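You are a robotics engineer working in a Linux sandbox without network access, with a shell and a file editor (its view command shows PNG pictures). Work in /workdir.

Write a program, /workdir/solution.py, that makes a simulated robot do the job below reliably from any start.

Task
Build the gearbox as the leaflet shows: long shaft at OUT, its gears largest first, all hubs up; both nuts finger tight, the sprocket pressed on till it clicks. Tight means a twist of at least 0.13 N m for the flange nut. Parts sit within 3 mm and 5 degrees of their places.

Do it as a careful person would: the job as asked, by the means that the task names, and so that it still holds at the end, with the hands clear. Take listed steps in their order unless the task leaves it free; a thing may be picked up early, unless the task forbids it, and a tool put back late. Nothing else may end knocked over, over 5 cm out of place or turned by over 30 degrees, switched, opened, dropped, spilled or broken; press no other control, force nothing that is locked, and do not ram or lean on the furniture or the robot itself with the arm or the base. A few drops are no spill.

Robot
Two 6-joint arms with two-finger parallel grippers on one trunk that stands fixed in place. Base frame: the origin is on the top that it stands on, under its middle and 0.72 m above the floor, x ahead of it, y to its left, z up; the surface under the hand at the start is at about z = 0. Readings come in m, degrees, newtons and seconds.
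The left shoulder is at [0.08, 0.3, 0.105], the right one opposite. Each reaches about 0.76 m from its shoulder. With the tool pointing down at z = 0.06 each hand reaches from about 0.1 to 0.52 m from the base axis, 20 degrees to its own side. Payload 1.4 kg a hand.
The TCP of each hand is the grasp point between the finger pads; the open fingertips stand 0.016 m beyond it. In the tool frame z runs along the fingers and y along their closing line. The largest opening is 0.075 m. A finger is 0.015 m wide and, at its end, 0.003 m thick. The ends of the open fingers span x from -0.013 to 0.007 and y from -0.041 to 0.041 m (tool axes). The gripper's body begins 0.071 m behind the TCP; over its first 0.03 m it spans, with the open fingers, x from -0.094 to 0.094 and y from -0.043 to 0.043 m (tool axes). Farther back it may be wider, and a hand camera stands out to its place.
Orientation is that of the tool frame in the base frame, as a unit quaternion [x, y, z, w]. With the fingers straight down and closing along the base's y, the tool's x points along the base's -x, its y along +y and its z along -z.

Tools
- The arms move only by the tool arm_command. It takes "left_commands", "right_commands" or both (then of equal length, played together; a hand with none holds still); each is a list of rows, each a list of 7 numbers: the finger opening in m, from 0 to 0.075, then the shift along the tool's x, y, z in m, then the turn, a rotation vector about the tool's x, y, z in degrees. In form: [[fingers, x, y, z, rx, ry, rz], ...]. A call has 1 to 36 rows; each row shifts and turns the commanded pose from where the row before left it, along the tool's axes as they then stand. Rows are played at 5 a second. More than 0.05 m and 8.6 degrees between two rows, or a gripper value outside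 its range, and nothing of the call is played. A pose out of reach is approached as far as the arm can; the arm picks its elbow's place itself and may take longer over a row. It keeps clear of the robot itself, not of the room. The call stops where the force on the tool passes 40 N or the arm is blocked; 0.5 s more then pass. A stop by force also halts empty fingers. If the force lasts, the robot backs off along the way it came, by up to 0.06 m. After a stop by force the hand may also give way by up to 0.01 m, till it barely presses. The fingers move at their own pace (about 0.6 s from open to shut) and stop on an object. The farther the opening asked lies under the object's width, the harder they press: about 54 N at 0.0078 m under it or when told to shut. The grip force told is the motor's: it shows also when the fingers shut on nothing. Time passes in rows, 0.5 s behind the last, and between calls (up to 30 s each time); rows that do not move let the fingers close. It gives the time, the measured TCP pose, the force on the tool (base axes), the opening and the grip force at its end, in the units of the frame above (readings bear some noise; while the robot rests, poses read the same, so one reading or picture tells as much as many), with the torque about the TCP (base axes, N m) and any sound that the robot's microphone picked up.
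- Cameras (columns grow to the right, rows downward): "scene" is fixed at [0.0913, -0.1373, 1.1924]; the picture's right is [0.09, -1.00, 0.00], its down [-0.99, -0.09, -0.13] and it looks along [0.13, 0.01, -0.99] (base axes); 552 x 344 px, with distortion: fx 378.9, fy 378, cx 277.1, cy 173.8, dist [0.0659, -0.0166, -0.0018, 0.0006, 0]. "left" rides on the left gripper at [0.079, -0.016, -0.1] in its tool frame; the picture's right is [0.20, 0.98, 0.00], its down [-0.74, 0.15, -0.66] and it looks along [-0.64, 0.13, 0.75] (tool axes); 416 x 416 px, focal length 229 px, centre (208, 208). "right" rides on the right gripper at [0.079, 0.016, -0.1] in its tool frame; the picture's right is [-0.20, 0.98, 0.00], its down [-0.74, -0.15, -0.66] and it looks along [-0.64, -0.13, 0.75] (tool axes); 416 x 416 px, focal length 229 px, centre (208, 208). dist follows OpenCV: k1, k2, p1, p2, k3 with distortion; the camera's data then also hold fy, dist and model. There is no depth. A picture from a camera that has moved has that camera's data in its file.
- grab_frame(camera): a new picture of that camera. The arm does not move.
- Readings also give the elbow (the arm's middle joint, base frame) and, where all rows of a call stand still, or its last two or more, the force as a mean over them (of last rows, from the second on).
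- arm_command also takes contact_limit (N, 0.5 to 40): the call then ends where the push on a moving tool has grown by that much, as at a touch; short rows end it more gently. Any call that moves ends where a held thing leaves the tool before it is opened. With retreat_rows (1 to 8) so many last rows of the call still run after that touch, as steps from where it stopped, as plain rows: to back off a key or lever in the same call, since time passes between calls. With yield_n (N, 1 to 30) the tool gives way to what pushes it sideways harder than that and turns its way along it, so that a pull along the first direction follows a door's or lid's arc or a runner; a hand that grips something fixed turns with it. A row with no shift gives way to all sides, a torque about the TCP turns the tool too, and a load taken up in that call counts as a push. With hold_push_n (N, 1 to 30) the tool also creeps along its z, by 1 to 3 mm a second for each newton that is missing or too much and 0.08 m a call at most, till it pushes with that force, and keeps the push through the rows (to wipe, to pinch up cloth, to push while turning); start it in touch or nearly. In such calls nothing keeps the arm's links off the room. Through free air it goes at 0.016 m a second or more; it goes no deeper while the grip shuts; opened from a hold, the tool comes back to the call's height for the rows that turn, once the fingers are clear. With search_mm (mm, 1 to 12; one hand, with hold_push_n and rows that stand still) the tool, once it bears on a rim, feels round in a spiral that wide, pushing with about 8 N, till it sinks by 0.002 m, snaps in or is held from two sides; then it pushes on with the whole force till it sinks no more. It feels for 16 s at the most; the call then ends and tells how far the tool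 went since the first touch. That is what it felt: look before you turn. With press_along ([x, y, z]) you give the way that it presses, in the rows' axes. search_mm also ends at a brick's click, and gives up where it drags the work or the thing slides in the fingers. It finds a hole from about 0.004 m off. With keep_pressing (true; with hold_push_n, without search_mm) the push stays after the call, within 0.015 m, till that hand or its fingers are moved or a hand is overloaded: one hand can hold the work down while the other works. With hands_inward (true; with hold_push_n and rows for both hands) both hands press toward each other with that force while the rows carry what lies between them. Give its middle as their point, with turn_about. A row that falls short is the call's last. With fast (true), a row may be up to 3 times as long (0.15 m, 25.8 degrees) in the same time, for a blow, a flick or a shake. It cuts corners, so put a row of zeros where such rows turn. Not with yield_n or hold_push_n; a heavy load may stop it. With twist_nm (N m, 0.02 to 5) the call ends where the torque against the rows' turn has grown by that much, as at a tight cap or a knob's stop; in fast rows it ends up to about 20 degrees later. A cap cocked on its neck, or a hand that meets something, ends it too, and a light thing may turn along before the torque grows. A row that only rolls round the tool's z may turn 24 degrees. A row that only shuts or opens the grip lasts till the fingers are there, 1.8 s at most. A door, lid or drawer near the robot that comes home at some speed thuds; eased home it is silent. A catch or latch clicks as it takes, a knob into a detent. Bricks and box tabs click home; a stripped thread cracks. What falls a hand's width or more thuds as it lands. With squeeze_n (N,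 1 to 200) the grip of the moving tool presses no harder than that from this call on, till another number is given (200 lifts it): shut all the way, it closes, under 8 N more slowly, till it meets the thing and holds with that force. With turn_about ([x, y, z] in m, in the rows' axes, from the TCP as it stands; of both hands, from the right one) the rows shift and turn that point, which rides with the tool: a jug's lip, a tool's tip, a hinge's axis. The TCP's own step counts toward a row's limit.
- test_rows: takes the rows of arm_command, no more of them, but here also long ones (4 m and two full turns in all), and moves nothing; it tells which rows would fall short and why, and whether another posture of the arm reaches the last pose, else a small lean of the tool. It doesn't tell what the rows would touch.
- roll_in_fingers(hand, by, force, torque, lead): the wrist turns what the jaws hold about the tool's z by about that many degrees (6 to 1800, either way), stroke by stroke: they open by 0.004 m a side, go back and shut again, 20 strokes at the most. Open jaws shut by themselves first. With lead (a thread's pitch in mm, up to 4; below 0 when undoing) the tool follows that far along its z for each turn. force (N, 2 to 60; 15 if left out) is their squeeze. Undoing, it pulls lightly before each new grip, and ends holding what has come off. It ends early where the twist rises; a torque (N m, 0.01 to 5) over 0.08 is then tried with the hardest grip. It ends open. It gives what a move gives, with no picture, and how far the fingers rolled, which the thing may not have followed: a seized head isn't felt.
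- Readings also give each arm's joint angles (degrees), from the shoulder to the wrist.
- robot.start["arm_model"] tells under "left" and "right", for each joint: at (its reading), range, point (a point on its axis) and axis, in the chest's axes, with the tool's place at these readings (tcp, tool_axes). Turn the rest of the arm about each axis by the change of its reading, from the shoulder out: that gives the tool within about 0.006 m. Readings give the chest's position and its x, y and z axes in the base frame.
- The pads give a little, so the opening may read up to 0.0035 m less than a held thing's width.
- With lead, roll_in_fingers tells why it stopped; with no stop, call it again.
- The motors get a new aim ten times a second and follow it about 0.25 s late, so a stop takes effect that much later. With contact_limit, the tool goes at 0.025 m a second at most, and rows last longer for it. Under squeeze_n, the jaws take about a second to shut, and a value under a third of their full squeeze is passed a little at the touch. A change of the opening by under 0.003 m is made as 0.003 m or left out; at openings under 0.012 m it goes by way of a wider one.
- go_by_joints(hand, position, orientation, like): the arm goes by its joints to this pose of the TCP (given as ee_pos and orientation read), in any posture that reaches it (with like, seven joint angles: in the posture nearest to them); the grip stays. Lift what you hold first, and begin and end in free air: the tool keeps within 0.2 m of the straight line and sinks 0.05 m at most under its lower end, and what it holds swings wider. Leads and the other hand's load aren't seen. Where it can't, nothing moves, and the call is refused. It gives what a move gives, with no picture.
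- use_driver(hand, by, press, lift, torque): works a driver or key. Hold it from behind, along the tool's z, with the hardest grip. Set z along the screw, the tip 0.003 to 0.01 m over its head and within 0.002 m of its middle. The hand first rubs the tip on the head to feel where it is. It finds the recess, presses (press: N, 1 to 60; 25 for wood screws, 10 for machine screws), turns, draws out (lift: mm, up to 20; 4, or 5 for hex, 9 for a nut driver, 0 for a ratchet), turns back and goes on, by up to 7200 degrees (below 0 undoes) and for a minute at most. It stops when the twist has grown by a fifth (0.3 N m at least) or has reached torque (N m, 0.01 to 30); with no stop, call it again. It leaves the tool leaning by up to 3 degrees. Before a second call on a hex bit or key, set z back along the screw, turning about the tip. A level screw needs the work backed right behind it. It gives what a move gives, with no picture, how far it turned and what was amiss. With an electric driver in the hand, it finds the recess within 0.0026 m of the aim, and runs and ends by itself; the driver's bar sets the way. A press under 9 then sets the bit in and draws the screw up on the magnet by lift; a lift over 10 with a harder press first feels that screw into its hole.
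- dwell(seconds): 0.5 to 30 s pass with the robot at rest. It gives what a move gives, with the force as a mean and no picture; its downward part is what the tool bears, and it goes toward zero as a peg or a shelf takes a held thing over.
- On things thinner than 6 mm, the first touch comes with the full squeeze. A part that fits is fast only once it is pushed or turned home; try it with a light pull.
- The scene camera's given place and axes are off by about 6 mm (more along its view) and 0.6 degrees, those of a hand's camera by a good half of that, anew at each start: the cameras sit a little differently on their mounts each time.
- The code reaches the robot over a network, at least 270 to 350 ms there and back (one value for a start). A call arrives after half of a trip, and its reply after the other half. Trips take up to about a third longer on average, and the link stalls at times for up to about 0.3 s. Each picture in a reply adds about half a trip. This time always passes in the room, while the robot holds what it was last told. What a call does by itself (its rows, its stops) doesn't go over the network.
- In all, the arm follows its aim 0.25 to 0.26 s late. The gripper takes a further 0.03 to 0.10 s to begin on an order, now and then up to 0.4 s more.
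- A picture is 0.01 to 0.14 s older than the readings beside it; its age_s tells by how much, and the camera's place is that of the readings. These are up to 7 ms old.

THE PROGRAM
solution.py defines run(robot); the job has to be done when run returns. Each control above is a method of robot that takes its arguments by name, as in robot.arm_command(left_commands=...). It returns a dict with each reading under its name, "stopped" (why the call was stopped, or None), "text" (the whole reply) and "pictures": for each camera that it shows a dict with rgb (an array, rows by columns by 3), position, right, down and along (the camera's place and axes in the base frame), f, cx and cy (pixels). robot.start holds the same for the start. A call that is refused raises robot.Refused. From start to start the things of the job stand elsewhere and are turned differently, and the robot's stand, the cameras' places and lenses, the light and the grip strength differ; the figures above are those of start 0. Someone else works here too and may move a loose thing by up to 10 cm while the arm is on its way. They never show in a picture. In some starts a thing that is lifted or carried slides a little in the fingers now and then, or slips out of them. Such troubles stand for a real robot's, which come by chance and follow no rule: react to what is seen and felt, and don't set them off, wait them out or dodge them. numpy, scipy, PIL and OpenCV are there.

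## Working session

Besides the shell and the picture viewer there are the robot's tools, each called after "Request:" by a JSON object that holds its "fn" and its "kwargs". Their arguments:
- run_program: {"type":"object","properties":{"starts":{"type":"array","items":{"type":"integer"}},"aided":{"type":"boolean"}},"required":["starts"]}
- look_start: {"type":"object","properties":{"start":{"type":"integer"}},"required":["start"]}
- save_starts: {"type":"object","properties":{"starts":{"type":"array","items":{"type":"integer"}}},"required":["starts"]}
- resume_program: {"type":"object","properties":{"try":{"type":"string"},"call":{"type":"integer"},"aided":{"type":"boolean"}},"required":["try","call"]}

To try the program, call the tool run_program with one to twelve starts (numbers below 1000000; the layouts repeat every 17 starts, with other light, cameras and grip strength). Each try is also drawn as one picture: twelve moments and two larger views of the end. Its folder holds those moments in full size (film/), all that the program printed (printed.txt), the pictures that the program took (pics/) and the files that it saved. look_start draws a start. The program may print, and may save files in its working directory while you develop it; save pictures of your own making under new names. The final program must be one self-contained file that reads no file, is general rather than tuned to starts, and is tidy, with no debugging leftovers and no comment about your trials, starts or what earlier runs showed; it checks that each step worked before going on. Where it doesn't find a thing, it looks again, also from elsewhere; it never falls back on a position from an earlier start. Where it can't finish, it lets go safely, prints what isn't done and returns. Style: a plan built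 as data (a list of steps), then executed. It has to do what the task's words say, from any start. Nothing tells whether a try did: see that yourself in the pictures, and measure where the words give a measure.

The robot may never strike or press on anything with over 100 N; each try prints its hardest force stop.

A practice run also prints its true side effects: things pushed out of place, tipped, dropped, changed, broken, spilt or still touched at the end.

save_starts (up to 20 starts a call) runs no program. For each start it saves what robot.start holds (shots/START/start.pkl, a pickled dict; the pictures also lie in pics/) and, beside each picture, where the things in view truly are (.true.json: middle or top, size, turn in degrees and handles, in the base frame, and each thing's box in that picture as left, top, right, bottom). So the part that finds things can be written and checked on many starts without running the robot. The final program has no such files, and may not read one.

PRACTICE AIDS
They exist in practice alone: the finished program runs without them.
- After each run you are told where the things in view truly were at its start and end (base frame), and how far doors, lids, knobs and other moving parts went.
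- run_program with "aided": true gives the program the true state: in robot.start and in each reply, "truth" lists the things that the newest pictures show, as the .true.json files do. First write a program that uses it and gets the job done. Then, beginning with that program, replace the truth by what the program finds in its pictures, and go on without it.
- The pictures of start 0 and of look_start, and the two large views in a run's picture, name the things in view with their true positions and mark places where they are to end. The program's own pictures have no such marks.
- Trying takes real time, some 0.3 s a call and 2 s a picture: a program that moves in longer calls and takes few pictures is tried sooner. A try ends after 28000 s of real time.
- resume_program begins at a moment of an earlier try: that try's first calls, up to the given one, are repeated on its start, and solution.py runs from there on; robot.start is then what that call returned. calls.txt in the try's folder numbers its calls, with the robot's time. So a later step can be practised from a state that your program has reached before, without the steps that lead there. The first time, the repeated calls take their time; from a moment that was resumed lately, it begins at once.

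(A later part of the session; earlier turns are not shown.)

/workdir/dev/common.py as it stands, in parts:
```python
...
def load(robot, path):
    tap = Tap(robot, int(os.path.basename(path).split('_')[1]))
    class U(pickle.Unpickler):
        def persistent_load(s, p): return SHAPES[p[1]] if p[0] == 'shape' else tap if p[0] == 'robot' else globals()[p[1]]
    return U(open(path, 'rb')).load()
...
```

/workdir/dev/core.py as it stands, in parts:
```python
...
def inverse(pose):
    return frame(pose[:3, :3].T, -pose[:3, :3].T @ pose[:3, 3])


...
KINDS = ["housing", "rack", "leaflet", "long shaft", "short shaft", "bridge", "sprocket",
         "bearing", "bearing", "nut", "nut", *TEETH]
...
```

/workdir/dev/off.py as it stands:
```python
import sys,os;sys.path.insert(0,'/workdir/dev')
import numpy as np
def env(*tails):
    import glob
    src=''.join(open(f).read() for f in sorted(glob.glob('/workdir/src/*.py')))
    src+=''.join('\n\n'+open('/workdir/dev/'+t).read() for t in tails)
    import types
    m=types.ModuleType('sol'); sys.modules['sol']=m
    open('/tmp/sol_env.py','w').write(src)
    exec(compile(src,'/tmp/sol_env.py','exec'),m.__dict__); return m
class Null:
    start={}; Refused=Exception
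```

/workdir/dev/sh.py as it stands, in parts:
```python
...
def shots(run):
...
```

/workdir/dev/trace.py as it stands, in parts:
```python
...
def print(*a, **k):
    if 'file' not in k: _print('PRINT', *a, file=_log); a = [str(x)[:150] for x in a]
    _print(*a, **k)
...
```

```bash
cd /workdir; cat src/i_assembly.py src/j_plan.py
```

```text
# ------------------------------------------------------------------ assembly

IN, OUT = SEAT_Y, -SEAT_Y
SHAFT_FOOT, GEAR_FOOT, SPROCKET_FOOT, NUT_FOOT = 14, 31, 123.5, 121.5
CLOSE_FIT = 8 * MM
SLIDE = sigmas_of(1.5, 1.5, 0.7, 1.0)
THREAD_START, PITCH, STROKE, FINGER_TIGHT = 130, 1.5, 60 * DEG, 0.25


def tip_pose(point, yaw, tilt):
    """The tool's pose with the tips of the shut fingers on a point."""
    axes = tool_axes(yaw, tilt)
    return frame(axes, point + (TIP_BEYOND * np.cos(tilt) + TIP_HALF * np.sin(tilt)) * Z - axes @ PINCH)


class Builder(Handler):
    """Fits the parts, with the arm that stands nearer to the housing."""

    grasp = None

    def place(self, y, z):
        return carry(self.housing.pose, np.array([0, y, z]) * MM)

    def height(self, thing):
        return (thing.position[2] - self.housing.position[2]) / MM

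    def frontal(self, y, z, rise=0.02, sunk=0.0):
        """A berth between the posts, which the tool reaches from the front."""
        return Berth(self.place(y, z), rise, self.ahead + np.arange(-45, 46, 7.5) * DEG, CLOSE_FIT, sunk)

    # ----- moves that the steps share

    def take(self, part, berth):
        self.grasp = self.fetch(part, self.arm, berth)

    def held(self, y, z, turned=0.0):
        """The tool's pose that has the held part's foot at this place of the housing."""
        return self.holding(self.arm, self.place(y, z), self.grasp.yaw + turned)

    def over(self, y, z):
        return lambda rise: self.held(y, z + rise / MM)

    def over_shaft(self, shaft):
        return lambda rise: self.holding(self.arm, carry(shaft.pose, (shaft.shape.tall + 1.5 * MM) * Z) + rise * Z, self.grasp.yaw)

    def shaft_at(self, y):
        return self.named("long shaft" if y == OUT else "short shaft")

    def check_hold(self, *others):
        """Looks how the part now sits in the fingers."""
        part = self.arm.held
        for doubt in (1, 3):
            self.belief.loosen(part.slot, doubt * GRIPS[part.kind].doubt(SLIDE))
            if self.look(self.arm, part, *others)[0]:
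                return
        raise Trouble(f"the {part.kind} is not in the fingers as it was taken")

    def line_up(self, held_at, *others):
        """Brings the held part just over its hole or pin; held_at(rise) is the tool's pose that high over it."""
        for _ in range(3):
            self.arm.settle(held_at(5 * MM), 0.8 * MM, 3)
            self.look(self.arm, self.arm.held, *others)
            if length((self.arm.held.position - (held_at(0) @ self.arm.held.local)[:3, 3])[:2]) < 0.7 * MM:
                break

    def approach(self, held_at, *others, over=0.018):
        arm = self.arm
        self.travel(arm, arm.lifted(held_at(0), held_at(over)[2, 3]))
        self.check_hold(*others)
        self.line_up(held_at, *others)

    def push(self, poses, step=2 * MM):
        """Aims through these poses, which the soft arm follows as far as it can; gives the held part's height."""
        self.arm.follow(poses, step, 2)
        return self.height(self.arm.held)

    def enter(self, held_at, *others, depth=2.5 * MM):
        """Starts the held part that deep into its hole or onto its pin, feeling round if it lands on the rim."""
        def entered(poses, step):
            self.push(poses, step)
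            return self.arm.held.position[2] < (held_at(-depth) @ self.arm.held.local)[2, 3]

        for _ in range(3):
            low = held_at(-depth - 5.5 * MM)
            spirals = ([shifted(low, radius * MM * level(1.05 * turns)) for turns, radius in enumerate(np.linspace(*radii, 19))]
                       for radii in ((1, 4.5), (4.5, 7.5)))
            if entered([held_at(-depth - 4.5 * MM)], 2 * MM) or any(entered(spiral + [low], 0.01) for spiral in spirals):
                return
            self.arm.follow([held_at(9 * MM)])
            self.check_hold(*others)
            self.line_up(held_at, *others)
        raise Trouble(f"the {self.arm.held.kind} does not go in")

    def release(self, y, z, sigmas, rise=0.03):
        """Eases off, opens and draws back."""
        arm = self.arm
        arm.follow([shifted(arm.pose, -MM * Z)])
        own = heading(arm.held.pose[:3, 0]) - self.ahead
        self.let_go(arm, self.housing, upright(np.array([0, y, z]) * MM, own), sigmas, CLOSE_FIT)
        arm.follow([arm.lifted(arm.pose, arm.pose[2, 3] + rise * share) for share in (0.5, 1)], 0.015)

    def lies_home(self, part, y, z, sigmas, within):
        """Looks whether the part lies level at its place, from a second side if need be."""
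        home = upright(np.array([0, y, z]) * MM, heading(part.local[:3, 0]))
        for stop in (None, (0.07, 0), (0.04, 30), (0.04, -30)):
            if stop is None or self.stand_before(self.arm, *stop):
                part.put(self.housing, home, sigmas)
                if self.look(self.arm, part)[0] and self.height(part) > z - 6:
                    break
        else:
            part.known = False
            raise Trouble(f"the {part.kind} is not at its place")
        if self.height(part) > z + within or lean_of(part.local) > 3.5 * DEG:
            return False
        part.put(self.housing, upright(home[:3, 3], heading(part.local[:3, 0])), sigmas_of(0.5, 2, 0.3, 0.3))
        return True

    def reach_in(self, pose):
        """Goes to a pose in the gearbox: straight from nearby, else from above."""
        if length((self.arm.pose - pose)[:2, 3]) > 0.035:
            self.travel(self.arm, self.arm.lifted(pose, pose[2, 3] + 0.02))
        self.arm.settle(pose, 1.2 * MM, 4)

    def grip_again(self, part, y):
        self.arm.opening = GRIPS[part.kind].width + CLOSE_FIT
        self.reach_in(grasp_pose(part.kind, self.place(y, self.height(part)), self.grasp.yaw, self.grasp.tilt))
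        self.close_on(self.arm, part)

    def press(self, point, depth):
        """Presses on a point with the tips of the shut fingers."""
        arm, pose = self.arm, tip_pose(point, self.grasp.yaw, self.grasp.tilt)
        arm.opening = 0.0
        self.reach_in(shifted(pose, 0.008 * Z))
        arm.follow([shifted(pose, -depth * Z)], 3 * MM, 2)
        arm.follow([arm.lifted(pose, pose[2, 3] + rise) for rise in (0.012, 0.03)], 0.015)
        arm.set_opening(0.045)

    # ----- the steps: each part is first fitted, then checked and brought fully home

    def fit_bearing(self, bearing, y, z):
        self.take(bearing, self.frontal(y, 21, sunk=0.008))
        self.approach(self.over(y, SEAT_TOP))
        self.enter(self.over(y, SEAT_TOP), depth=1.5 * MM)
        self.push([self.held(y, SEAT_TOP - 11)])
        self.release(y, z, sigmas_of(5, 0, 0.4, 2))

    def level_bearing(self, bearing, y, z):
        for _ in range(6):
            if self.lies_home(bearing, y, z, sigmas_of(5, 0, 0.4, 2), 1.7):
                return
            self.press(self.place(y, z + BEARING_TALL + 2) + 13.5 * MM * level(heading(-bearing.pose[:3, 2])), 10 * MM)
        raise Trouble("the bearing does not lie flat in its seat")

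    def fit_shaft(self, shaft, y, z):
        self.take(shaft, self.frontal(y, z))
        self.arm.follow([shifted(self.arm.pose, max(0.028 - shaft.position[2], 0) * Z)], 4 * MM)
        self.approach(self.over(y, SEAT_FLOOR + BEARING_TALL))
        self.enter(self.over(y, SEAT_FLOOR + BEARING_TALL))
        for sway in (0, 1, 2):
            home = self.held(y, z - 5.5)
            rocking = [twisted(home, np.r_[sway * DEG * level(angle), 0, 0, 0]) for angle in range(7 * bool(sway))]
            if self.push(rocking + [home]) < z + 3:
                return self.release(y, z, sigmas_of(0.5, 0, 0.3, 0.3), 0.07)
        raise Trouble(f"the {shaft.kind} does not go down into its bearing")

    def check_shaft(self, shaft, y, z):
        for _ in range(3):
            if self.lies_home(shaft, y, z, sigmas_of(1, 0, 0.4, 2), 2.5):
                return
            self.press(carry(shaft.pose, shaft.shape.tall * Z), 12 * MM)
        raise Trouble(f"the {shaft.kind} does not stand fully down in its bearing")

    def gear_berth(self, y, z):
        """The gear at IN comes first and may slide down the last bit; its partner at OUT is led into mesh."""
        low = z + 6 if y == OUT else max(z + 6, 72)
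        return self.frontal(y, low, self.shaft_at(y).shape.tall + (SHAFT_FOOT + 8 - low) * MM)

    def fit_gear(self, gear, y, z):
        shaft = self.shaft_at(y)
        self.take(gear, self.gear_berth(y, z))
        self.belief.loosen(shaft.slot, sigmas_of(0.3, 0, 0, 0))
        self.approach(self.over_shaft(shaft), shaft, over=0.03)
        self.enter(self.over_shaft(shaft), shaft)
        self.lower_gear(gear, y, z)

    def lower_gear(self, gear, y, z):
        """Pushes the gear down and lets go; where tooth meets tooth, lifts it and turns it by part of a tooth."""
        hull, solids = hull_balls(self.arm.side, GRIPS[gear.kind].width + CLOSE_FIT), self.solids(gear)
        low, tooth, last = self.gear_berth(y, z).foot[2] / MM, 2 * np.pi / gear.shape.teeth, 0
        while low > z + 7 and self.clearance(self.arm, self.held(y, low - 6), hull, solids) > 2 * MM:
            low -= 2
        self.arm.follow([self.held(y, low + 10)], 0.01, 0)
        for turned in np.array([0, 1 / 3, -1 / 3, 1 / 6, -1 / 6]) * tooth:
            lifting = [self.held(y, low + 9, last), self.held(y, low + 9, turned)] if turned else []
            if self.push(lifting + [self.held(y, low - 6, turned)], 4 * MM) < low + 0.5:
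                break
            last = turned
        self.release(y, z, sigmas_of(2, 0, 0.6, 4))

    def mesh_gear(self, gear, y, z):
        for _ in range(3):
            if self.lies_home(gear, y, z, sigmas_of(2, 0, 0.6, 4), 3.5):
                return
            self.grip_again(gear, y)
            self.lower_gear(gear, y, z)
        raise Trouble(f"the {gear.kind} does not come down to its place")

    def fit_bridge(self, bridge, y, z):
        arm, mouth = self.arm, SHAFT_FOOT + self.shaft_at(OUT).shape.tall / MM + 1.5
        self.take(bridge, Berth(self.place(y, z), 0.012, self.ahead + np.array([-90, 90]) * DEG, CLOSE_FIT, tilts=(0, 32 * DEG)))
        half_turns = round((heading(bridge.pose[:3, 0]) - yaw_of(arm.pose) + self.grasp.yaw - self.ahead) / np.pi)

        def held_at(rise):
            """Lengthwise over the studs, rolled about its length as far as the wrist needs up there."""
            along = level(self.ahead + np.pi / 2)
            goal = upright(self.place(y, mouth) + rise * Z, self.ahead + np.pi * half_turns)
            poses = [twisted(goal, np.r_[-along * roll, 0, 0, 0]) @ inverse(bridge.local) for roll in np.arange(0, 20, 0.5) * DEG]
            return next((pose for pose in poses if arm.slack(pose) > 1.5 * DEG), poses[-1])

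        self.approach(held_at, over=0.016)
        self.enter(held_at)
        for sway in (0, 1, 2):
            home = held_at((z - mouth - 5) * MM)
            rocking = [shifted(home, sway * MM * level(angle)) for angle in range(7 * bool(sway))]
            if self.push([held_at(-depth * MM) for depth in (12, 18, 24) if not sway] + rocking + [home], 3 * MM) < z + 2:
                break
        self.release(y, z, sigmas_of(1, 0.5, 0.6, 3), 0.02)

    def level_bridge(self, bridge, y, z):
        for _ in range(4):
            if self.lies_home(bridge, y, z, sigmas_of(1, 0.5, 0.6, 3), 2.5):
                return
            high = max((carry(bridge.pose, [0, end * 0.057, bridge.shape.tall]) for end in (1, -1)), key=lambda point: point[2])
            self.press(high, 12 * MM)
        raise Trouble("the bridge does not lie on the posts")

    def fit_nut(self, nut, y, z):
        """Sets the nut on its stud and gives it a first turn."""
        outward = heading(self.place(y, z) - self.arm.foot)
        self.take(nut, Berth(self.place(y, z + 4), 0.02, np.array([outward]), CLOSE_FIT, tilts=(12 * DEG, 28 * DEG)))
        self.approach(self.over(y, STUD_TOP))
        self.enter(self.over(y, STUD_TOP), depth=5 * MM)
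        self.push([self.held(y, THREAD_START - 3, -turned) for turned in np.linspace(0, STROKE, 9)], 0.04)
        self.check_hold()
        if self.height(nut) > THREAD_START + 1.5:
            raise Trouble("the nut does not go onto its thread")
        own = heading(nut.pose[:3, 0]) - self.ahead
        self.let_go(self.arm, self.housing, upright(np.array([0, y, THREAD_START - 0.5]) * MM, own), sigmas_of(1, 3, 0.5, 1), 12 * MM)

    def stroke(self, nut, y, height):
        """Swings back, grips and turns; tells whether it had the nut, how far it turned and whether the twist ended it."""
        arm, middle, wide = self.arm, self.grasp.yaw, GRIPS["nut"].width + 12 * MM

        def arc(first, last, sink):
            yaws = np.linspace(first, last, 2 + int(abs(last - first) / (8 * DEG)))[1:]
            return [grasp_pose("nut", self.place(y, height - sink), yaw, self.grasp.tilt) for yaw in yaws]

        first = middle + STROKE + wrap(heading(nut.pose[:3, 0]) + np.pi / 2 - middle + 15 * DEG, 60 * DEG) - 15 * DEG
        rows = arm.rows(arc(middle + wrap(yaw_of(arm.pose) - middle), first, 0), 0.04) + arm.still()
        arm.opening = 0.0
        arm.play(rows + arm.still())
        gripped, before = abs(arm.width - GRIPS["nut"].width + MM) < 2 * MM, yaw_of(arm.pose)
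        stop = arm.play(arm.rows(arc(first, middle - STROKE, 1), 0.04) + arm.still(), twist_nm=FINGER_TIGHT)
        turned = wrap(before - yaw_of(arm.pose))
        arm.opening = wide
        arm.play(arm.still())
        height = max(height - PITCH * turned / (2 * np.pi), NUT_FOOT - 1)
        nut.put(self.housing, upright(np.array([0, y, height]) * MM, before - turned + np.pi / 2 - self.ahead),
                sigmas_of(1, 4 if gripped else 30, 0.5, 1))
        return gripped, turned, bool(stop)

    def tighten_nut(self, nut, y, z):
        """Turns the nut on, stroke by stroke, until two strokes running end early at the twist of finger tight."""
        arm, tight, missed = self.arm, 0, 0
        if length((arm.pose - nut.pose)[:2, 3]) > 0.02 or arm.pose[2, 3] > nut.position[2] + 0.035:
            arm.opening = GRIPS["nut"].width + 12 * MM
            self.reach_in(grasp_pose("nut", nut.position, self.grasp.yaw, self.grasp.tilt))
        for count in range(45):
            gripped, turned, stopped = self.stroke(nut, y, self.height(nut))
            if stopped or not gripped or count % 4 == 0:
                missed = 0 if self.look(arm, nut)[0] or gripped else missed + 1
            if missed == 2:
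                nut.known = False
                raise Trouble("the nut is not on its stud")
            tight = tight + 1 if stopped and gripped and self.height(nut) < z + 2 and (not tight or turned < 30 * DEG) else 0
            if tight == 2:
                return arm.follow([arm.lifted(arm.pose, arm.pose[2, 3] + 0.03)], 0.015)
        raise Trouble("the nut does not come tight")

    def fit_sprocket(self, sprocket, y, z):
        shaft, outward = self.shaft_at(y), heading(self.place(y, z) - self.arm.foot)
        self.take(sprocket, Berth(self.place(y, z), 0.03, outward + np.arange(-30, 31, 15) * DEG, CLOSE_FIT))
        self.approach(self.over_shaft(shaft))
        self.arm.heard.clear()
        self.enter(self.over_shaft(shaft), depth=5 * MM)
        self.press_sprocket(y, z)

    def press_sprocket(self, y, z):
        """Presses the held sprocket straight down, ever harder, until it clicks; then lets go."""
        arm = self.arm
        self.push([self.held(y, z - 4)], 3 * MM)
        seated = self.held(y, self.height(arm.held))
        for force in range(8, 46, 4):
            if arm.heard or arm.force[2] > 36 or arm.play(arm.rows([arm.linkage.pushing(seated, -force * Z)], 3 * MM) + arm.still(2)):
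                break
        arm.follow([seated], 6 * MM)
        self.release(y, z, sigmas_of(1, 3, 0.5, 2))

    def click_sprocket(self, sprocket, y, z):
        for _ in range(3):
            if self.lies_home(sprocket, y, z, sigmas_of(1, 3, 0.5, 2), 4) and self.arm.heard:
                return
            self.grip_again(sprocket, y)
            self.press_sprocket(y, z)
        raise Trouble("the sprocket does not click")


# ---------------------------------------------------------------------- plan

@dataclass(frozen=True)
class Step:
    """A part, the place of its foot in the housing (mm), how it is fitted, and how that is checked and finished."""
    kind: str
    y: float
    z: float
    fit: Callable
    finish: Callable

    def __str__(self):
        return self.kind + {0: "", 1: " on the IN side", -1: " on the OUT side"}[np.sign(self.y)]


GEAR_PAIRS = [("small red gear", "large red gear"), ("small yellow gear", "large yellow gear"),
              ("large blue gear", "small blue gear"), ("large green gear", "small green gear")]
PLAN = [
    Step("bearing", OUT, SEAT_FLOOR, Builder.fit_bearing, Builder.level_bearing),
    Step("bearing", IN, SEAT_FLOOR, Builder.fit_bearing, Builder.level_bearing),
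    Step("short shaft", IN, SHAFT_FOOT, Builder.fit_shaft, Builder.check_shaft),
    Step("long shaft", OUT, SHAFT_FOOT, Builder.fit_shaft, Builder.check_shaft),
    *(Step(kind, y, GEAR_FOOT + tier * GEAR_TALL, Builder.fit_gear, Builder.mesh_gear)
      for tier, pair in enumerate(GEAR_PAIRS) for kind, y in zip(pair, (IN, OUT))),
    Step("bridge", 0, POST_TOP, Builder.fit_bridge, Builder.level_bridge),
    Step("nut", POST_Y, NUT_FOOT, Builder.fit_nut, Builder.tighten_nut),
    Step("nut", -POST_Y, NUT_FOOT, Builder.fit_nut, Builder.tighten_nut),
    Step("sprocket", OUT, SPROCKET_FOOT, Builder.fit_sprocket, Builder.click_sprocket),
]


class Job(Builder):
    """Goes through the plan, and tries a step again where it fails."""

    ATTEMPTS = 8

    def __init__(self, robot):
        super().__init__(robot)
        self.fitted = []

    def choose(self, kind):
        """The part of a kind that is under way or else nearest; looks for one if none is known."""
        parts = [part for part in self.parts if part.kind == kind and part not in self.fitted]
        lost = [part for part in parts if not part.known]
        if len(lost) == len(parts):
            part = max(lost, key=lambda part: part.position.any())
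            self.search([part], part.position if part.position.any() else None)
            part.known = part.known or part.parent is self.housing
        parts = [part for part in parts if part.known]
        if not parts:
            raise Trouble(f"found no {kind}")
        return min(parts, key=lambda part: (not part.parent, length(part.position - self.arm.foot)))

    def draw_back(self):
        """Notes a part that has left the fingers, and lifts the hands clear."""
        for arm in self.arms:
            arm.play(arm.still(2))
            part = arm.held
            if part and not GRIPS[part.kind].fits(arm.width):
                part.put(None, upright(part.position * [1, 1, 0]), ON_TABLE)
                arm.held, part.known = None, False
            if not arm.held:
                arm.set_opening(max(arm.opening, min(arm.width + CLOSE_FIT, OPEN)))
            arm.play(arm.rows((self.column(arm, arm.pose, 0.17) or [])[1:], 0.015))

    def carry_out(self, step):
        for attempt in range(self.ATTEMPTS):
            try:
                if attempt:
                    self.draw_back()
                for arm in self.arms:
                    if arm.held and "shaft" not in arm.held.kind:
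                        self.set_aside(arm)
                part = self.choose(step.kind)
                if part.parent is not self.housing:
                    step.fit(self, part, step.y, step.z)
                step.finish(self, part, step.y, step.z)
                return self.fitted.append(part)
            except Trouble as trouble:
                print(f"{step}: {trouble}")
        raise Trouble(f"gave up on the {step}")

    def clear_away(self):
        """Puts down what is still held and takes the hands away from the work."""
        self.draw_back()
        for arm in self.rests:
            try:
                self.set_aside(arm)
                self.park(arm)
            except Trouble as trouble:
                print(trouble)


def run(robot):
    job = Job(robot)
    try:
        job.survey()
        for step in PLAN:
            job.carry_out(step)
    except (Trouble, robot.Refused) as trouble:
        print(trouble)
    job.clear_away()
    left = PLAN[len(job.fitted):]
    print("Not done: " + ", ".join(map(str, left)) if left else "The gearbox is built.")
```

```bash
cd /workdir; cat dev/x12.py; cat dev/common.py dev/trace.py; cat dev/sh.py; ls runs/022_start17 runs/022_start17/pics | head -40; cut -c1-200 runs/022_start17/log.txt | head -60
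```

```text
import glob
def run(robot):
    job = load(robot, STATE); arm = job.arm; y = OUT
    b = job.choose('bearing'); job.take(b, job.frontal(y, 21, sunk=0.008)); at = job.over(y, SEAT_TOP); job.approach(at)
    log('tips', mm(b.local[:3, 3]))
    def spiral(off):
        base = shifted(at(0), off); P = arm.linkage.pushing
        job.push([P(shifted(base, -2 * MM * Z), -1.5 * Z)])
        for r0, r1 in ((2, 7), (7, 11)):
            if job.height(b) < 23.6: break
            job.push([P(shifted(base, r * MM * level(.55 * k) - 2 * MM * Z), -1.5 * Z) for k, r in enumerate(np.linspace(r0, r1, 32))] + [P(shifted(base, -2 * MM * Z), -1.5 * Z)], .02)
    def search(off):
        job.push([shifted(at(-3 * MM), off)])
        arm.play(arm.still(2), hold_push_n=5, search_mm=4, press_along=(arm.pose[:3, :3].T @ -Z).tolist()); log(str(sounds(arm))[:300])
        arm.aim = twisted(arm.told, arm.trail) if RESET else arm.aim
    def tilt(off):
        d = level(job.grasp.yaw) * SIGN; ax = np.cross(Z, d); P = arm.linkage.pushing
        def pose(th, e, z): return twisted(shifted(at(0) @ b.local, off + d * e * MM + z * MM * Z), np.r_[ax * th * DEG, 0, 0, 0]) @ inverse(b.local)
        job.push([pose(12, -3, 6), pose(12, -3, 0), P(pose(12, -3, -2), -1.5 * Z), P(pose(12, 2, -2), -2 * Z + 3 * d)], 3 * MM)
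        job.push([P(pose(th, 2, -3), -3 * Z + 3 * d) for th in (10, 8, 6, 4, 2, 0, -1)] + [P(pose(0, 0, -3), -4 * Z)], 3 * MM)
    res = {}
    for name, fn in (('spiral', spiral), ('tilt+', tilt), ('tilt-', tilt), ('search', search)):
        SIGN = -1 if name == 'tilt-' else 1; RESET = True
        for k in range(5):
            off = 2 * MM * level(k * 72 * DEG)
            job.check_hold(); job.line_up(at); arm.settle(shifted(at(4 * MM), off), .8 * MM, 2); t0 = arm.reply['t']
            try: fn(off)
            except Trouble as e: log('trouble', e)
            h = job.height(b); job.look(arm, b); res.setdefault(name, []).append((round(h, 1), round(arm.reply['t'] - t0)))
            arm.follow([shifted(arm.pose, 3 * MM * Z), at(12 * MM)], 4 * MM); arm.learn_trail(.9)
        _print(name, ' '.join(f'{a}/{c}' for a, c in res[name]))
# ---------------- dev helpers
import pickle, os, sys, time
np.set_printoptions(precision=2, suppress=True, linewidth=170)
KIND = {'ball bearing': 'bearing', 'short input shaft': 'short shaft', 'long output shaft': 'long shaft', 'bearing bridge': 'bridge', 'flange nut': 'nut', 'drive sprocket': 'sprocket'}
def kind_of(n): return KIND.get(n, n.replace('-hubbed', ''))
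class Tap:
    """counts calls and logs replies"""
    def __init__(s, robot, n=0):
        s.r = robot; s.start = robot.start; s.Refused = robot.Refused; s.n = n; s.truth = robot.start.get('truth'); s.f = open('replies.txt', 'a')
    def __getattr__(s, k):
        if k.startswith('__'): raise AttributeError(k)
        def call(**a):
            rep = getattr(s.r, k)(**a); s.n += 1
            if 'truth' in rep: s.truth = rep['truth']
            opts = {x: (y if 'commands' not in x else len(y)) for x, y in a.items()}
            s.f.write(f"{s.n} {k} {opts} " + str({x: y for x, y in rep.items() if x not in ('text', 'pictures', 'truth', 'chest position', 'chest axes') and 'elbow' not in x and (x.split('_')[0] not in SIDES or any(x.split('_')[0] in str(z) for z in (*a, *[v for v in a.values() if isinstance(v, str)])))}) + '\n'); s.f.flush()
            return rep
        return call
    def __getstate__(s): return {'n': s.n}
    def __setstate__(s, d): s.__dict__.update(d)
def by_truth(room, truth):
    T = {}
    for t in truth: T.setdefault(kind_of(t['name']), []).append(t)
    a, b = (np.array(T[k][0]['centre']) * [1, 1, 0] for k in ('long shaft', 'short shaft'))
    yaw = round((heading(b - a) / DEG - 90) / 45) * 45 * DEG
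    room.rack.put(None, upright((a + b) / 2, yaw), sigmas_of(.05, 1, 2, .2))
    h = (a + b) / 2 - turn(yaw * Z) @ [.115, .2, 0]
    room.housing.put(None, upright(h, yaw), sigmas_of(.02, .5, 2, .1))
    room.leaflet.put(None, upright(h + .185 * level(yaw), yaw), sigmas_of(.1, 5, 30, 1))
    for th in room.things[3:]:
        t = T[th.kind].pop()
        th.put(None, upright([*t['centre'][:2], t['foot_top_z'][0]], (t['yaw'] - (90 if th.kind == 'bridge' else 0)) * DEG), sigmas_of(.3, 30 if th.kind in ('nut', 'sprocket') else 2 if th.kind == 'bridge' else 0, 2, .3))
SHOTS = []
_pic, _sight = Room.picture, Room.sight
def pic2(s, arm):
    v = _pic(s, arm); SHOTS.append(dict(n=s.robot.n, side=arm.side, seen=[])); return v
def sight2(s, arm, view, thing, *a):
    r = _sight(s, arm, view, thing, *a)
    SHOTS[-1]['seen'].append((s.things.index(thing), r))
    SHOTS[-1].update(cam=arm.camera.pose, tool=arm.pose, told=arm.told, width=arm.width, errors=arm.errors.copy(), held=arm.held and s.things.index(arm.held),
                     poses=[t.pose if t.known else None for t in s.things], truth=s.robot.truth)
    return r
Room.picture, Room.sight = pic2, sight2
def save(job, tag):
    class P(pickle.Pickler):
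        def persistent_id(s, o):
            if isinstance(o, Shape): return ('shape', next(k for k, v in SHAPES.items() if v is o))
            if isinstance(o, Tap): return ('robot', '')
            if isinstance(o, type) and o.__name__ in globals() and globals()[o.__name__] is o and o.__module__ == Room.__module__: return ('class', o.__name__)
    P(open(f'state_{job.robot.n}_{tag}.pkl', 'wb')).dump(job)
    pickle.dump(SHOTS, open('shots.pkl', 'wb'))
def load(robot, path):
    tap = Tap(robot, int(os.path.basename(path).split('_')[1]))
    class U(pickle.Unpickler):
        def persistent_load(s, p): return SHAPES[p[1]] if p[0] == 'shape' else tap if p[0] == 'robot' else globals()[p[1]]
    return U(open(path, 'rb')).load()
def mm(v): return (np.asarray(v) * 1e3).round(1)
def tw(t): return np.r_[t[:3] / DEG, t[3:] / MM].round(1)
# ---------------- dev trace
_log = open('log.txt', 'a', buffering=1)
def log(*a): print(*a, file=_log)
def rel(room, th): return tw(twist_between(np.eye(4), inverse(room.housing.pose) @ th.pose))
def tr(room, th):
    c = [t for t in room.robot.truth or [] if kind_of(t['name']) == th.kind]
    t = min(c, key=lambda t: length(np.array(t['centre']) - th.position), default=None)
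    return t and f"true {mm(t['centre'][:2])} z{mm(t['foot_top_z'])} tilt {t['tilt']} yaw {t['yaw']}" or ''
def traced(cls, name, show):
    fn = getattr(cls, name)
    def wrap_(s, *a, **k):
        try: r = fn(s, *a, **k)
        except Trouble as e:
            if not getattr(e, 'logged', 0): log('   !!', s.robot.n, name, e); e.logged = 1
            raise
        log(f'  {s.robot.n} {name}', show(s, r, *a)); return r
    setattr(cls, name, wrap_)
def sounds(arm): return {k[:40]: str(v)[:90] for k, v in arm.reply.items() if k not in ('t', 'stopped', 'text', 'pictures', 'truth', 'stops so far', 'arm_model') and k.split('_')[0] not in SIDES and 'chest' not in k and 'joints allow' not in k} or ''
traced(Room, 'look', lambda s, r, arm, *th: f"{arm.side[0]}{len(SHOTS)} {r} " + (f"{th[0].kind} {rel(s, th[0])} at {mm(th[0].position)} {tr(s, th[0])}" if th else ''))
traced(Handler, 'close_on', lambda s, r, arm, th: f"{arm.side} {th.kind} w {mm(arm.width)} tilt {np.arccos(min(1, -arm.pose[2, 2])) / DEG:.0f} yaw {yaw_of(arm.pose) / DEG:.0f} at {mm(th.position)}")
traced(Handler, 'put_down', lambda s, r, arm, spot, yaw: f"{mm(spot)}")
traced(Builder, 'push', lambda s, r, poses, *a: f"aim {mm((poses[-1] @ s.arm.held.local)[2, 3])} got {rel(s, s.arm.held)} F {s.arm.force}")
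traced(Builder, 'press', lambda s, r, p, *a: f"{mm(p - s.housing.position)}")
traced(Builder, 'lies_home', lambda s, r, *a: r)
traced(Builder, 'stroke', lambda s, r, nut, y, h: f"{r[0]} turned {r[1] / DEG:.0f} stop {r[2]} h {h:.1f} T {s.arm.reply[s.arm.side + '_torque']}")
traced(Scout, 'adopt', lambda s, r, arm, th, pose: f"{th.kind} {s.seen.get(th)} {mm(pose[:2, 3])}")
traced(Handler, 'slide_attitude', lambda s, r, arm, th, end: r and f"{mm(th.position)} -> {mm(end)} {(np.array(r) / [DEG, DEG, DEG, MM]).round()}")
_push = Linkage.pushing
_play = Arm.play
def play2(s, rows, **o):
    r = _play(s, rows, **o)
    if rows and (sounds(s) or r and 'twist' not in r or s.held and s.held.kind == 'sprocket' and s.force[2] > 5): log('   ~~', s.robot.n, sounds(s), str(r)[:70], mm(s.pose[:3, 3]), s.force, s.held and tw(twist_between(np.eye(4), s.held.pose))[:2])
    return r
Arm.play = play2
_carry, _run, _init = Job.carry_out, run, Job.__init__
def carry2(s, step):
    save(s, str(len(s.fitted))); log('==', step, s.arm.reply['t'], 'call', s.robot.n); _carry(s, step)
Job.carry_out = carry2
_print = print
def print(*a, **k):
    if 'file' not in k: _print('PRINT', *a, file=_log); a = [str(x)[:150] for x in a]
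    _print(*a, **k)
def run(robot):
    try: _run(Tap(robot))
    finally: pickle.dump(SHOTS, open('shots.pkl', 'wb'))
"""sh.py run:idx[:thing] ... -> mosaic of hand pictures with overlays"""
from off import *
import u,pickle,glob,cv2
os.chdir('/tmp'); globals().update({k:v for k,v in vars(env()).items() if not k.startswith('__')})
_c={}
def shots(run):
    if run not in _c:
        d='/workdir/runs/'+run
        S=pickle.load(open(d+'/shots.pkl','rb'))
        fs=sorted([f for f in glob.glob(d+'/pics/*.png') if 'scene' not in f and '/000_' not in f],key=lambda f:int(os.path.basename(f).split('_')[0]))
        assert len(fs)==len(S),(len(fs),len(S))
        for s,f in zip(S,fs): s['file']=f
        _c[run]=S
    return _c[run]
def viewof(s):
    p=u.loadpic(s['file']); v=View(p); v.pose=s['cam']; v.hide_gripper(s['tool'],s['width']); v.rgb=p['rgb']; return v
def solids_of(s,*but):
    out=[]
    for k,p in enumerate(s['poses']):
        if p is None or k in but: continue
        t=Thing(Belief(),KINDS[k]); t.local=p; out.append(t.solids())
    return np.vstack(out)
def draw(s,ks,half=60,scale=4,poses=None,lines=True):
    v=viewof(s); poses=poses or s['poses']
    c=np.int32(v.project(carry(poses[ks[0]],[0,0,SHAPES[KINDS[ks[0]]].tall/2 if SHAPES[KINDS[ks[0]]].solids else 0]))) if half<208 else np.array([208,208])
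    c=np.clip(c,half,416-half); o=c-half
    im=cv2.resize(v.rgb[o[1]:o[1]+2*half,o[0]:o[0]+2*half],None,fx=scale,fy=scale,interpolation=cv2.INTER_CUBIC)
    im=np.uint8(255*(im/255.)**.8)
    if lines:
      for k in ks:
        px=Outline(v,SHAPES[KINDS[k]],poses[k],solids_of(s,k)).lay(np.zeros(6))[0]
        for p in px: cv2.circle(im,tuple(np.int32((p-o)*scale)),1,(0,255,255) if k else (255,0,255),-1)
    return im
if __name__=='__main__':
    n,half,scale=int(sys.argv[1]),int(sys.argv[2]),float(sys.argv[3]); ims=[]
    for a in sys.argv[4:]:
        run,i,*k=a.split(':'); s=shots(run)[int(i)-1]
        ks=[int(x) for x in k if x!='n'] or [x for x,_ in s['seen'][1:2]]+[0]
        ims.append(draw(s,ks,half,scale,lines='n' not in k))
    u.mosaic(ims,n)
runs/022_start17:
calls.txt
film
film.png
log.txt
pics
printed.txt
replies.txt
solution.py

runs/022_start17/pics:
071_right.json
071_right.png
074_right.json
074_right.png
077_right.json
077_right.png
082_right.json
082_right.png
086_right.json
086_right.png
090_right.json
090_right.png
093_right.json
093_right.png
094_right.json
094_right.png
098_right.json
098_right.png
100_right.json
100_right.png
103_right.json
103_right.png
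110_right.json
110_right.png
112_right.json
112_right.png
117_right.json
117_right.png
124_right.json
  53 look r1 [True] bearing [   0.1   -0.    -0.4 -256.4  151.7    0.7] at [140.  -90.4   0.5] true [138. -89.] z[ 0. 11.] tilt 0 yaw 146.0
  56 look r2 [True] bearing [   0.2    0.    -0.4 -256.5  151.5    0.8] at [140.  -90.4   0.6] true [138. -89.] z[ 0. 11.] tilt 0 yaw 146.0
  58 close_on right bearing w 33.7 tilt 0 yaw 75 at [139.5 -90.3   0.6]
  60 look r3 [True] bearing [  1.5  -1.3 -37.7   2.  -24.2  46.1] at [ 400.3 -264.7   45.8] true [ 395. -265.] z[46. 57.] tilt 0 yaw 109.0
  64 look r4 [True] bearing [  0.1   0.1 -37.9   0.8 -26.1  27.1] at [ 399.2 -266.6   26.8] true [ 395. -267.] z[27. 38.] tilt 1 yaw 109.0
  68 look r5 [True] bearing [ -0.3   0.2 -37.9   1.7 -25.8  26.8] at [ 400.1 -266.3   26.5] true [ 396. -266.] z[26. 38.] tilt 1 yaw 109.0
  70 look r6 [True] bearing [ -0.4   0.3 -37.9   1.5 -25.1  27.6] at [ 400.  -265.6   27.3] true [ 396. -265.] z[27. 39.] tilt 2 yaw 109.0
tips [ 2.5 -0.  16.5]
  71 look r7 [True] bearing [ -0.5   0.3 -37.9   1.3 -25.2  27.9] at [ 399.9 -265.7   27.5] true [ 396. -265.] z[27. 39.] tilt 2 yaw 109.0
  75 look r8 [True] bearing [ -0.2   0.2 -37.6   1.4 -24.6  27.2] at [ 400.1 -265.    26.9] true [ 396. -265.] z[26. 38.] tilt 1 yaw 109.0
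  77 look r9 [True] bearing [ -0.2   0.2 -37.6   1.4 -24.6  27.3] at [ 400.1 -265.1   26.9] true [ 396. -265.] z[26. 38.] tilt 1 yaw 109.0
  79 look r10 [True] bearing [  0.1   0.  -37.6   1.5 -24.1  28.1] at [ 400.2 -264.6   27.8] true [ 396. -264.] z[27. 39.] tilt 1 yaw 109.0
  82 push aim 19.4 got [  0.3  -0.2 -37.6   3.4 -24.3  26.7] F [-0.2  0.6  2.8]
  83 push aim 19.4 got [  0.2  -0.6 -37.6   3.7 -24.5  26.6] F [-1.7  0.3  3.3]
  84 push aim 19.4 got [ -0.2   0.5 -37.8  -1.4 -25.2  25.9] F [-1.9 -0.9  1.2]
  85 look r11 [True] bearing [ -0.3   0.6 -38.    0.3 -26.   24.3] at [ 399.1 -266.5   24. ] true [ 395. -266.] z[23. 35.] tilt 1 yaw 108.0
  87 look r12 [True] bearing [  0.    0.3 -37.9   3.9 -24.6  30.4] at [ 402.6 -265.    30.1] true [ 399. -265.] z[29. 41.] tilt 1 yaw 109.0
  91 look r13 [True] bearing [ -0.3   0.3 -37.9   0.4 -25.6  27.5] at [ 399.2 -266.    27.1] true [ 395. -266.] z[26. 38.] tilt 1 yaw 109.0
  94 push aim 19.5 got [  0.3  -0.6 -37.6   2.1 -22.4  26.8] F [-0.5 -0.5  3. ]
  95 push aim 19.5 got [  0.8  -0.8 -37.5   1.7 -22.7  26.3] F [-1.  -0.7  1.4]
  96 push aim 19.5 got [ -0.   -0.2 -37.8  -1.1 -25.2  25.8] F [-2.4 -0.3  0.3]
  97 look r14 [True] bearing [ -0.1  -0.2 -38.    0.4 -25.9  24. ] at [ 399.1 -266.4   23.7] true [ 395. -266.] z[23. 34.] tilt 0 yaw 109.0
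  99 look r15 [True] bearing [ -0.   -0.2 -37.7   3.  -24.3  33. ] at [ 401.8 -264.7   32.7] true [ 398. -264.] z[32. 43.] tilt 0 yaw 109.0
  103 look r16 [True] bearing [  0.    0.  -37.7   1.9 -24.1  28.6] at [ 400.7 -264.6   28.3] true [ 397. -264.] z[27. 39.] tilt 0 yaw 109.0
  106 look r17 [True] bearing [ -0.    0.1 -37.6   1.4 -24.2  27.8] at [ 400.2 -264.7   27.4] true [ 396. -264.] z[27. 38.] tilt 0 yaw 109.0
  108 look r18 [True] bearing [ -0.    0.1 -37.5   1.4 -24.4  27.7] at [ 400.2 -264.8   27.4] true [ 396. -264.] z[27. 38.] tilt 0 yaw 109.0
  111 push aim 19.5 got [ -0.   -0.1 -37.8  -2.  -23.5  26.2] F [-0.1 -0.1  2.6]
  112 push aim 19.5 got [  0.3  -0.4 -37.9  -1.8 -23.6  26. ] F [-1.2 -0.8  1.3]
  113 push aim 19.5 got [  0.3  -0.3 -37.9  -2.4 -24.2  25.7] F [-1.9 -1.   2. ]
  114 look r19 [True] bearing [  0.1  -0.4 -38.1  -0.4 -25.7  24.1] at [ 398.5 -266.2   23.8] true [ 394. -266.] z[23. 34.] tilt 0 yaw 109.0
  116 look r20 [True] bearing [ -0.1   0.3 -38.    0.3 -25.   33.6] at [ 399.2 -265.5   33.3] true [ 395. -265.] z[32. 44.] tilt 1 yaw 109.0
  119 look r21 [True] bearing [ -0.1   0.  -37.9   1.2 -24.4  27. ] at [ 400.1 -264.9   26.7] true [ 396. -264.] z[26. 37.] tilt 0 yaw 109.0
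  123 look r22 [True] bearing [ -0.    0.1 -37.6   1.3 -24.7  27. ] at [ 400.2 -265.2   26.7] true [ 396. -265.] z[26. 37.] tilt 0 yaw 109.0
  126 look r23 [True] bearing [ -0.3  -0.1 -37.6   2.1 -25.1  27.6] at [ 401.  -265.6   27.2] true [ 397. -265.] z[26. 38.] tilt 1 yaw 109.0
  129 push aim 19.5 got [  0.2  -0.2 -37.8  -1.7 -26.4  25.8] F [3.4 1.1 4.2]
  130 push aim 19.5 got [  0.7  -0.5 -37.8  -2.1 -25.8  25.7] F [-1.6 -1.   0.2]
  131 push aim 19.5 got [  0.9  -0.4 -37.8  -1.5 -25.9  25.8] F [-1.5  0.   2.9]
  132 look r24 [True] bearing [  0.8  -0.5 -37.9   0.2 -26.   24.4] at [ 399.1 -266.6   24.1] true [ 395. -266.] z[23. 34.] tilt 1 yaw 109.0
  134 look r25 [True] bearing [  0.5   0.  -37.9   0.4 -25.7  33.1] at [ 399.3 -266.3   32.8] true [ 395. -266.] z[32. 43.] tilt 0 yaw 109.0
  138 look r26 [True] bearing [ -0.1   0.3 -37.7   1.3 -24.1  27.2] at [ 400.2 -264.6   26.8] true [ 396. -264.] z[26. 37.] tilt 1 yaw 109.0
  142 look r27 [True] bearing [ -0.1   0.3 -37.6   0.7 -24.2  27. ] at [ 399.7 -264.7   26.7] true [ 396. -264.] z[26. 37.] tilt 1 yaw 109.0
  144 look r28 [True] bearing [  0.   -0.2 -37.7   2.  -24.4  27.1] at [ 400.9 -264.9   26.7] true [ 397. -264.] z[26. 37.] tilt 0 yaw 109.0
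  147 push aim 19.5 got [ -0.   -0.3 -37.9   1.2 -27.9  26.5] F [3.2 0.7 3.3]
  148 push aim 19.5 got [ -0.4  -0.4 -37.7  -0.1 -29.5  26.9] F [-2.1 -0.9  2.2]
  149 push aim 19.5 got [  0.4  -0.2 -37.9   0.4 -27.7  26.9] F [-1.5  0.3  0.1]
  150 look r29 [True] bearing [  0.4  -0.3 -38.1   2.2 -27.9  25.2] at [ 401.2 -268.4   24.9] true [ 397. -268.] z[24. 35.] tilt 0 yaw 109.0
  152 look r30 [True] bearing [ -0.3   0.3 -38.2   1.5 -27.5  31.1] at [ 400.5 -268.    30.8] true [ 396. -267.] z[30. 41.] tilt 1 yaw 109.0
  156 look r31 [True] bearing [ -0.1   0.2 -37.7   0.9 -24.7  28.3] at [ 399.8 -265.3   28. ] true [ 396. -265.] z[27. 39.] tilt 1 yaw 109.0
  160 look r32 [True] bearing [ -0.1   0.2 -37.7   1.1 -24.7  28.3] at [ 400.1 -265.2   28. ] true [ 396. -265.] z[27. 39.] tilt 1 yaw 109.0
  163 look r33 [True] bearing [ -0.4  -0.4 -37.7   2.1 -25.3  26.9] at [ 401.1 -265.9   26.5] true [ 397. -265.] z[25. 37.] tilt 1 yaw 109.0
  166 push aim 17.0 got [-10.1   6.8 -37.3   3.2 -22.6  29.7] F [-2.7 -1.1  2.7]
  167 push aim 13.4 got [  0.7  -0.8 -37.3   6.  -22.1  25.9] F [1.  0.8 6.1]
  168 look r34 [True] bearing [  0.8  -1.  -37.2   8.2 -21.   25.1] at [ 407.1 -261.6   24.8] true [ 403. -261.] z[24. 35.] tilt 1 yaw 110.0
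  170 look r35 [True] bearing [  0.2   0.4 -37.4   3.  -23.7  31.4] at [ 401.9 -264.3   31.1] true [ 398. -264.] z[30. 42.] tilt 1 yaw 110.0
  174 look r36 [True] bearing [ -0.    0.4 -37.9   0.4 -24.9  27.9] at [ 399.3 -265.5   27.6] true [ 395. -265.] z[27. 38.] tilt 1 yaw 109.0
  177 push aim 17.0 got [-10.9   7.3 -37.6  -1.6 -22.8  27.6] F [-4.4 -3.1  1.4]
  178 push aim 13.4 got [ -0.3  -0.1 -37.5  -0.8 -23.7  25.1] F [-0.6 -0.3  4.9]
  179 look r37 [True] bearing [ -0.3  -0.3 -37.6   1.3 -24.1  24.3] at [ 400.2 -264.8   24. ] true [ 396. -264.] z[23. 34.] tilt 0 yaw 110.0
  181 look r38 [True] bearing [ -0.5  -0.1 -37.6   2.5 -24.   31.2] at [ 401.5 -264.6   30.8] true [ 397. -264.] z[30. 41.] tilt 1 yaw 110.0
  185 look r39 [True] bearing [  0.1   0.2 -37.8   0.5 -25.1  27.2] at [ 399.4 -265.8   26.9] true [ 395. -265.] z[26. 37.] tilt 0 yaw 110.0
```

```bash
cd /workdir; cat dev/off.py dev/hp.py; cat > dev/t26.py <<'E'
from sh import *
import re
for run in sorted(os.listdir('/workdir/runs')):
    if not run.startswith('021'): continue
    S=pickle.load(open('/workdir/runs/'+run+'/shots.pkl','rb')); out=[]
    last=None
    for i,s in enumerate(S):
        k=s.get('held')
        if k and KINDS[k]=='bearing':
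            loc=inverse(s['tool'])@s['poses'][k]
            if last!=k: out.append([])
            out[-1].append(round(loc[2,3]*1e3,1))
        last=k
    print(run,[o[:4] for o in out])
E
cd dev; python t26.py; sed -n '52,60p' ../runs/021_start17/replies.txt | cut -c1-330
```

```text
import sys,os;sys.path.insert(0,'/workdir/dev')
import numpy as np
def env(*tails):
    import glob
    src=''.join(open(f).read() for f in sorted(glob.glob('/workdir/src/*.py')))
    src+=''.join('\n\n'+open('/workdir/dev/'+t).read() for t in tails)
    import types
    m=types.ModuleType('sol'); sys.modules['sol']=m
    open('/tmp/sol_env.py','w').write(src)
    exec(compile(src,'/tmp/sol_env.py','exec'),m.__dict__); return m
class Null:
    start={}; Refused=Exception
import u,numpy as np,json
LAY=json.load(open('/workdir/dev/layouts.json'))
def housing_true(T):
    a,b=(np.array(next(t for t in T if t['name']==k)['centre'][:2]) for k in ('long output shaft','short input shaft'))
    d=b-a; yaw=np.radians(round((np.degrees(np.arctan2(d[1],d[0]))-90)/45)*45); c,s=np.cos(yaw),np.sin(yaw)
    return (a+b)/2-np.array([[c,-s],[s,c]])@[.115,.2],yaw
021_start17 [[np.float64(17.8), np.float64(17.5), np.float64(17.3), np.float64(17.2)], [np.float64(18.2), np.float64(17.7), np.float64(17.4), np.float64(17.2)], [np.float64(18.9), np.float64(18.6), np.float64(18.4), np.float64(18.3)], [np.float64(17.9), np.float64(17.7), np.float64(17.6), np.float64(17.5)], [np.float64(17.6), np.float64(17.3), np.float64(17.1), np.float64(17.1)], [np.float64(19.1), np.float64(18.8), np.float64(18.6), np.float64(18.5)], [np.float64(18.2), np.float64(17.7), np.float64(17.4), np.float64(17.2)]]
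021_start19 [[np.float64(16.5), np.float64(16.6), np.float64(16.6), np.float64(16.6)], [np.float64(20.1)], [np.float64(17.9), np.float64(18.0), np.float64(18.1), np.float64(18.1)]]
021_start20 []
021_start22 [[np.float64(19.5)], [np.float64(18.4), np.float64(18.3), np.float64(18.3), np.float64(18.3)], [np.float64(23.8)], [np.float64(17.9), np.float64(17.8), np.float64(17.7), np.float64(17.7)]]
021_start23 [[np.float64(19.0), np.float64(19.4), np.float64(19.7), np.float64(19.9)]]
021_start24 [[np.float64(23.6)], [np.float64(19.5), np.float64(19.5), np.float64(19.4), np.float64(19.4)], [np.float64(19.6)], [np.float64(19.8), np.float64(19.8), np.float64(19.8)]]
021_start26 []
021_start28 []
021_start30 [[np.float64(20.4), np.float64(20.2)], [np.float64(19.8)], [np.float64(19.6), np.float64(19.4), np.float64(19.3)]]
021_start31 [[np.float64(20.0), np.float64(20.0)], [np.float64(18.9), np.float64(18.8), np.float64(18.7), np.float64(18.7)]]
52 arm_command {'right_commands': 32} {'stopped': None, 't': 179.2, 'right_ee_pos': [0.136, -0.095, 0.0814], 'right_orientation': [-0.586, 0.811, 0.0, -0.005], 'right_contact_force': [0.8, -0.1, 0.2], 'right_torque': [-0.02, 0.0, -0.04], 'right_width': 0.051, 'right_grasp_force': 0.0, 'right_joint angles': [69.9, -0.7, 0.0, 115.
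53 grab_frame {'camera': 'right'} {'stopped': None, 'taken': ''}
54 arm_command {'right_commands': 6} {'stopped': None, 't': 181.9, 'right_ee_pos': [0.1376, -0.0877, 0.0341], 'right_orientation': [-0.589, 0.808, 0.004, 0.001], 'right_contact_force': [-0.1, -0.5, 0.7], 'right_torque': [-0.01, -0.04, 0.01], 'right_width': 0.051, 'right_grasp_force': 0.1, 'right_joint angles': [70.1, 3.1, 0.0, 1
55 arm_command {'right_commands': 2} {'stopped': None, 't': 183.2, 'right_ee_pos': [0.1372, -0.0896, 0.0322], 'right_orientation': [-0.591, 0.806, 0.005, -0.002], 'right_contact_force': [-0.1, 1.0, 0.4], 'right_torque': [-0.02, -0.03, -0.05], 'right_width': 0.051, 'right_grasp_force': 0.1, 'right_joint angles': [69.9, 3.1, 0.0, 
56 grab_frame {'camera': 'right'} {'stopped': None, 'taken': ''}
57 arm_command {'right_commands': 3} {'stopped': None, 't': 185.3, 'right_ee_pos': [0.1371, -0.0876, 0.0226], 'right_orientation': [-0.589, 0.808, 0.011, 0.002], 'right_contact_force': [-0.4, 0.8, 0.9], 'right_torque': [-0.03, -0.01, 0.03], 'right_width': 0.051, 'right_grasp_force': 0.1, 'right_joint angles': [69.8, 3.6, 0.0, 12
58 arm_command {'right_commands': 2} {'stopped': None, 't': 186.6, 'right_ee_pos': [0.1371, -0.0888, 0.021], 'right_orientation': [-0.588, 0.809, 0.011, -0.001], 'right_contact_force': [-1.6, 0.5, 0.7], 'right_torque': [-0.06, 0.0, 0.03], 'right_width': 0.051, 'right_grasp_force': 0.0, 'right_joint angles': [69.6, 3.8, 0.0, 124.
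59 arm_command {'right_commands': 3} {'stopped': None, 't': 188.2, 'right_ee_pos': [0.1369, -0.0891, 0.0205], 'right_orientation': [-0.588, 0.809, 0.01, -0.002], 'right_contact_force': [-0.1, 0.4, 1.2], 'right_mean force': [-0.15, 0.03, 0.54], 'right_torque': [-0.03, 0.02, 0.01], 'right_width': 0.0337, 'right_grasp_force': 53.8,
60 arm_command {'right_commands': 21} {'stopped': None, 't': 193.3, 'right_ee_pos': [0.3947, -0.2633, 0.0644], 'right_orientation': [-0.294, 0.956, 0.007, 0.002], 'right_contact_force': [1.1, -0.2, 0.0], 'right_torque': [-0.01, 0.02, -0.02], 'right_width': 0.0337, 'right_grasp_force': 54.4, 'right_joint angles': [9.0, 23.8, 0.0,
```

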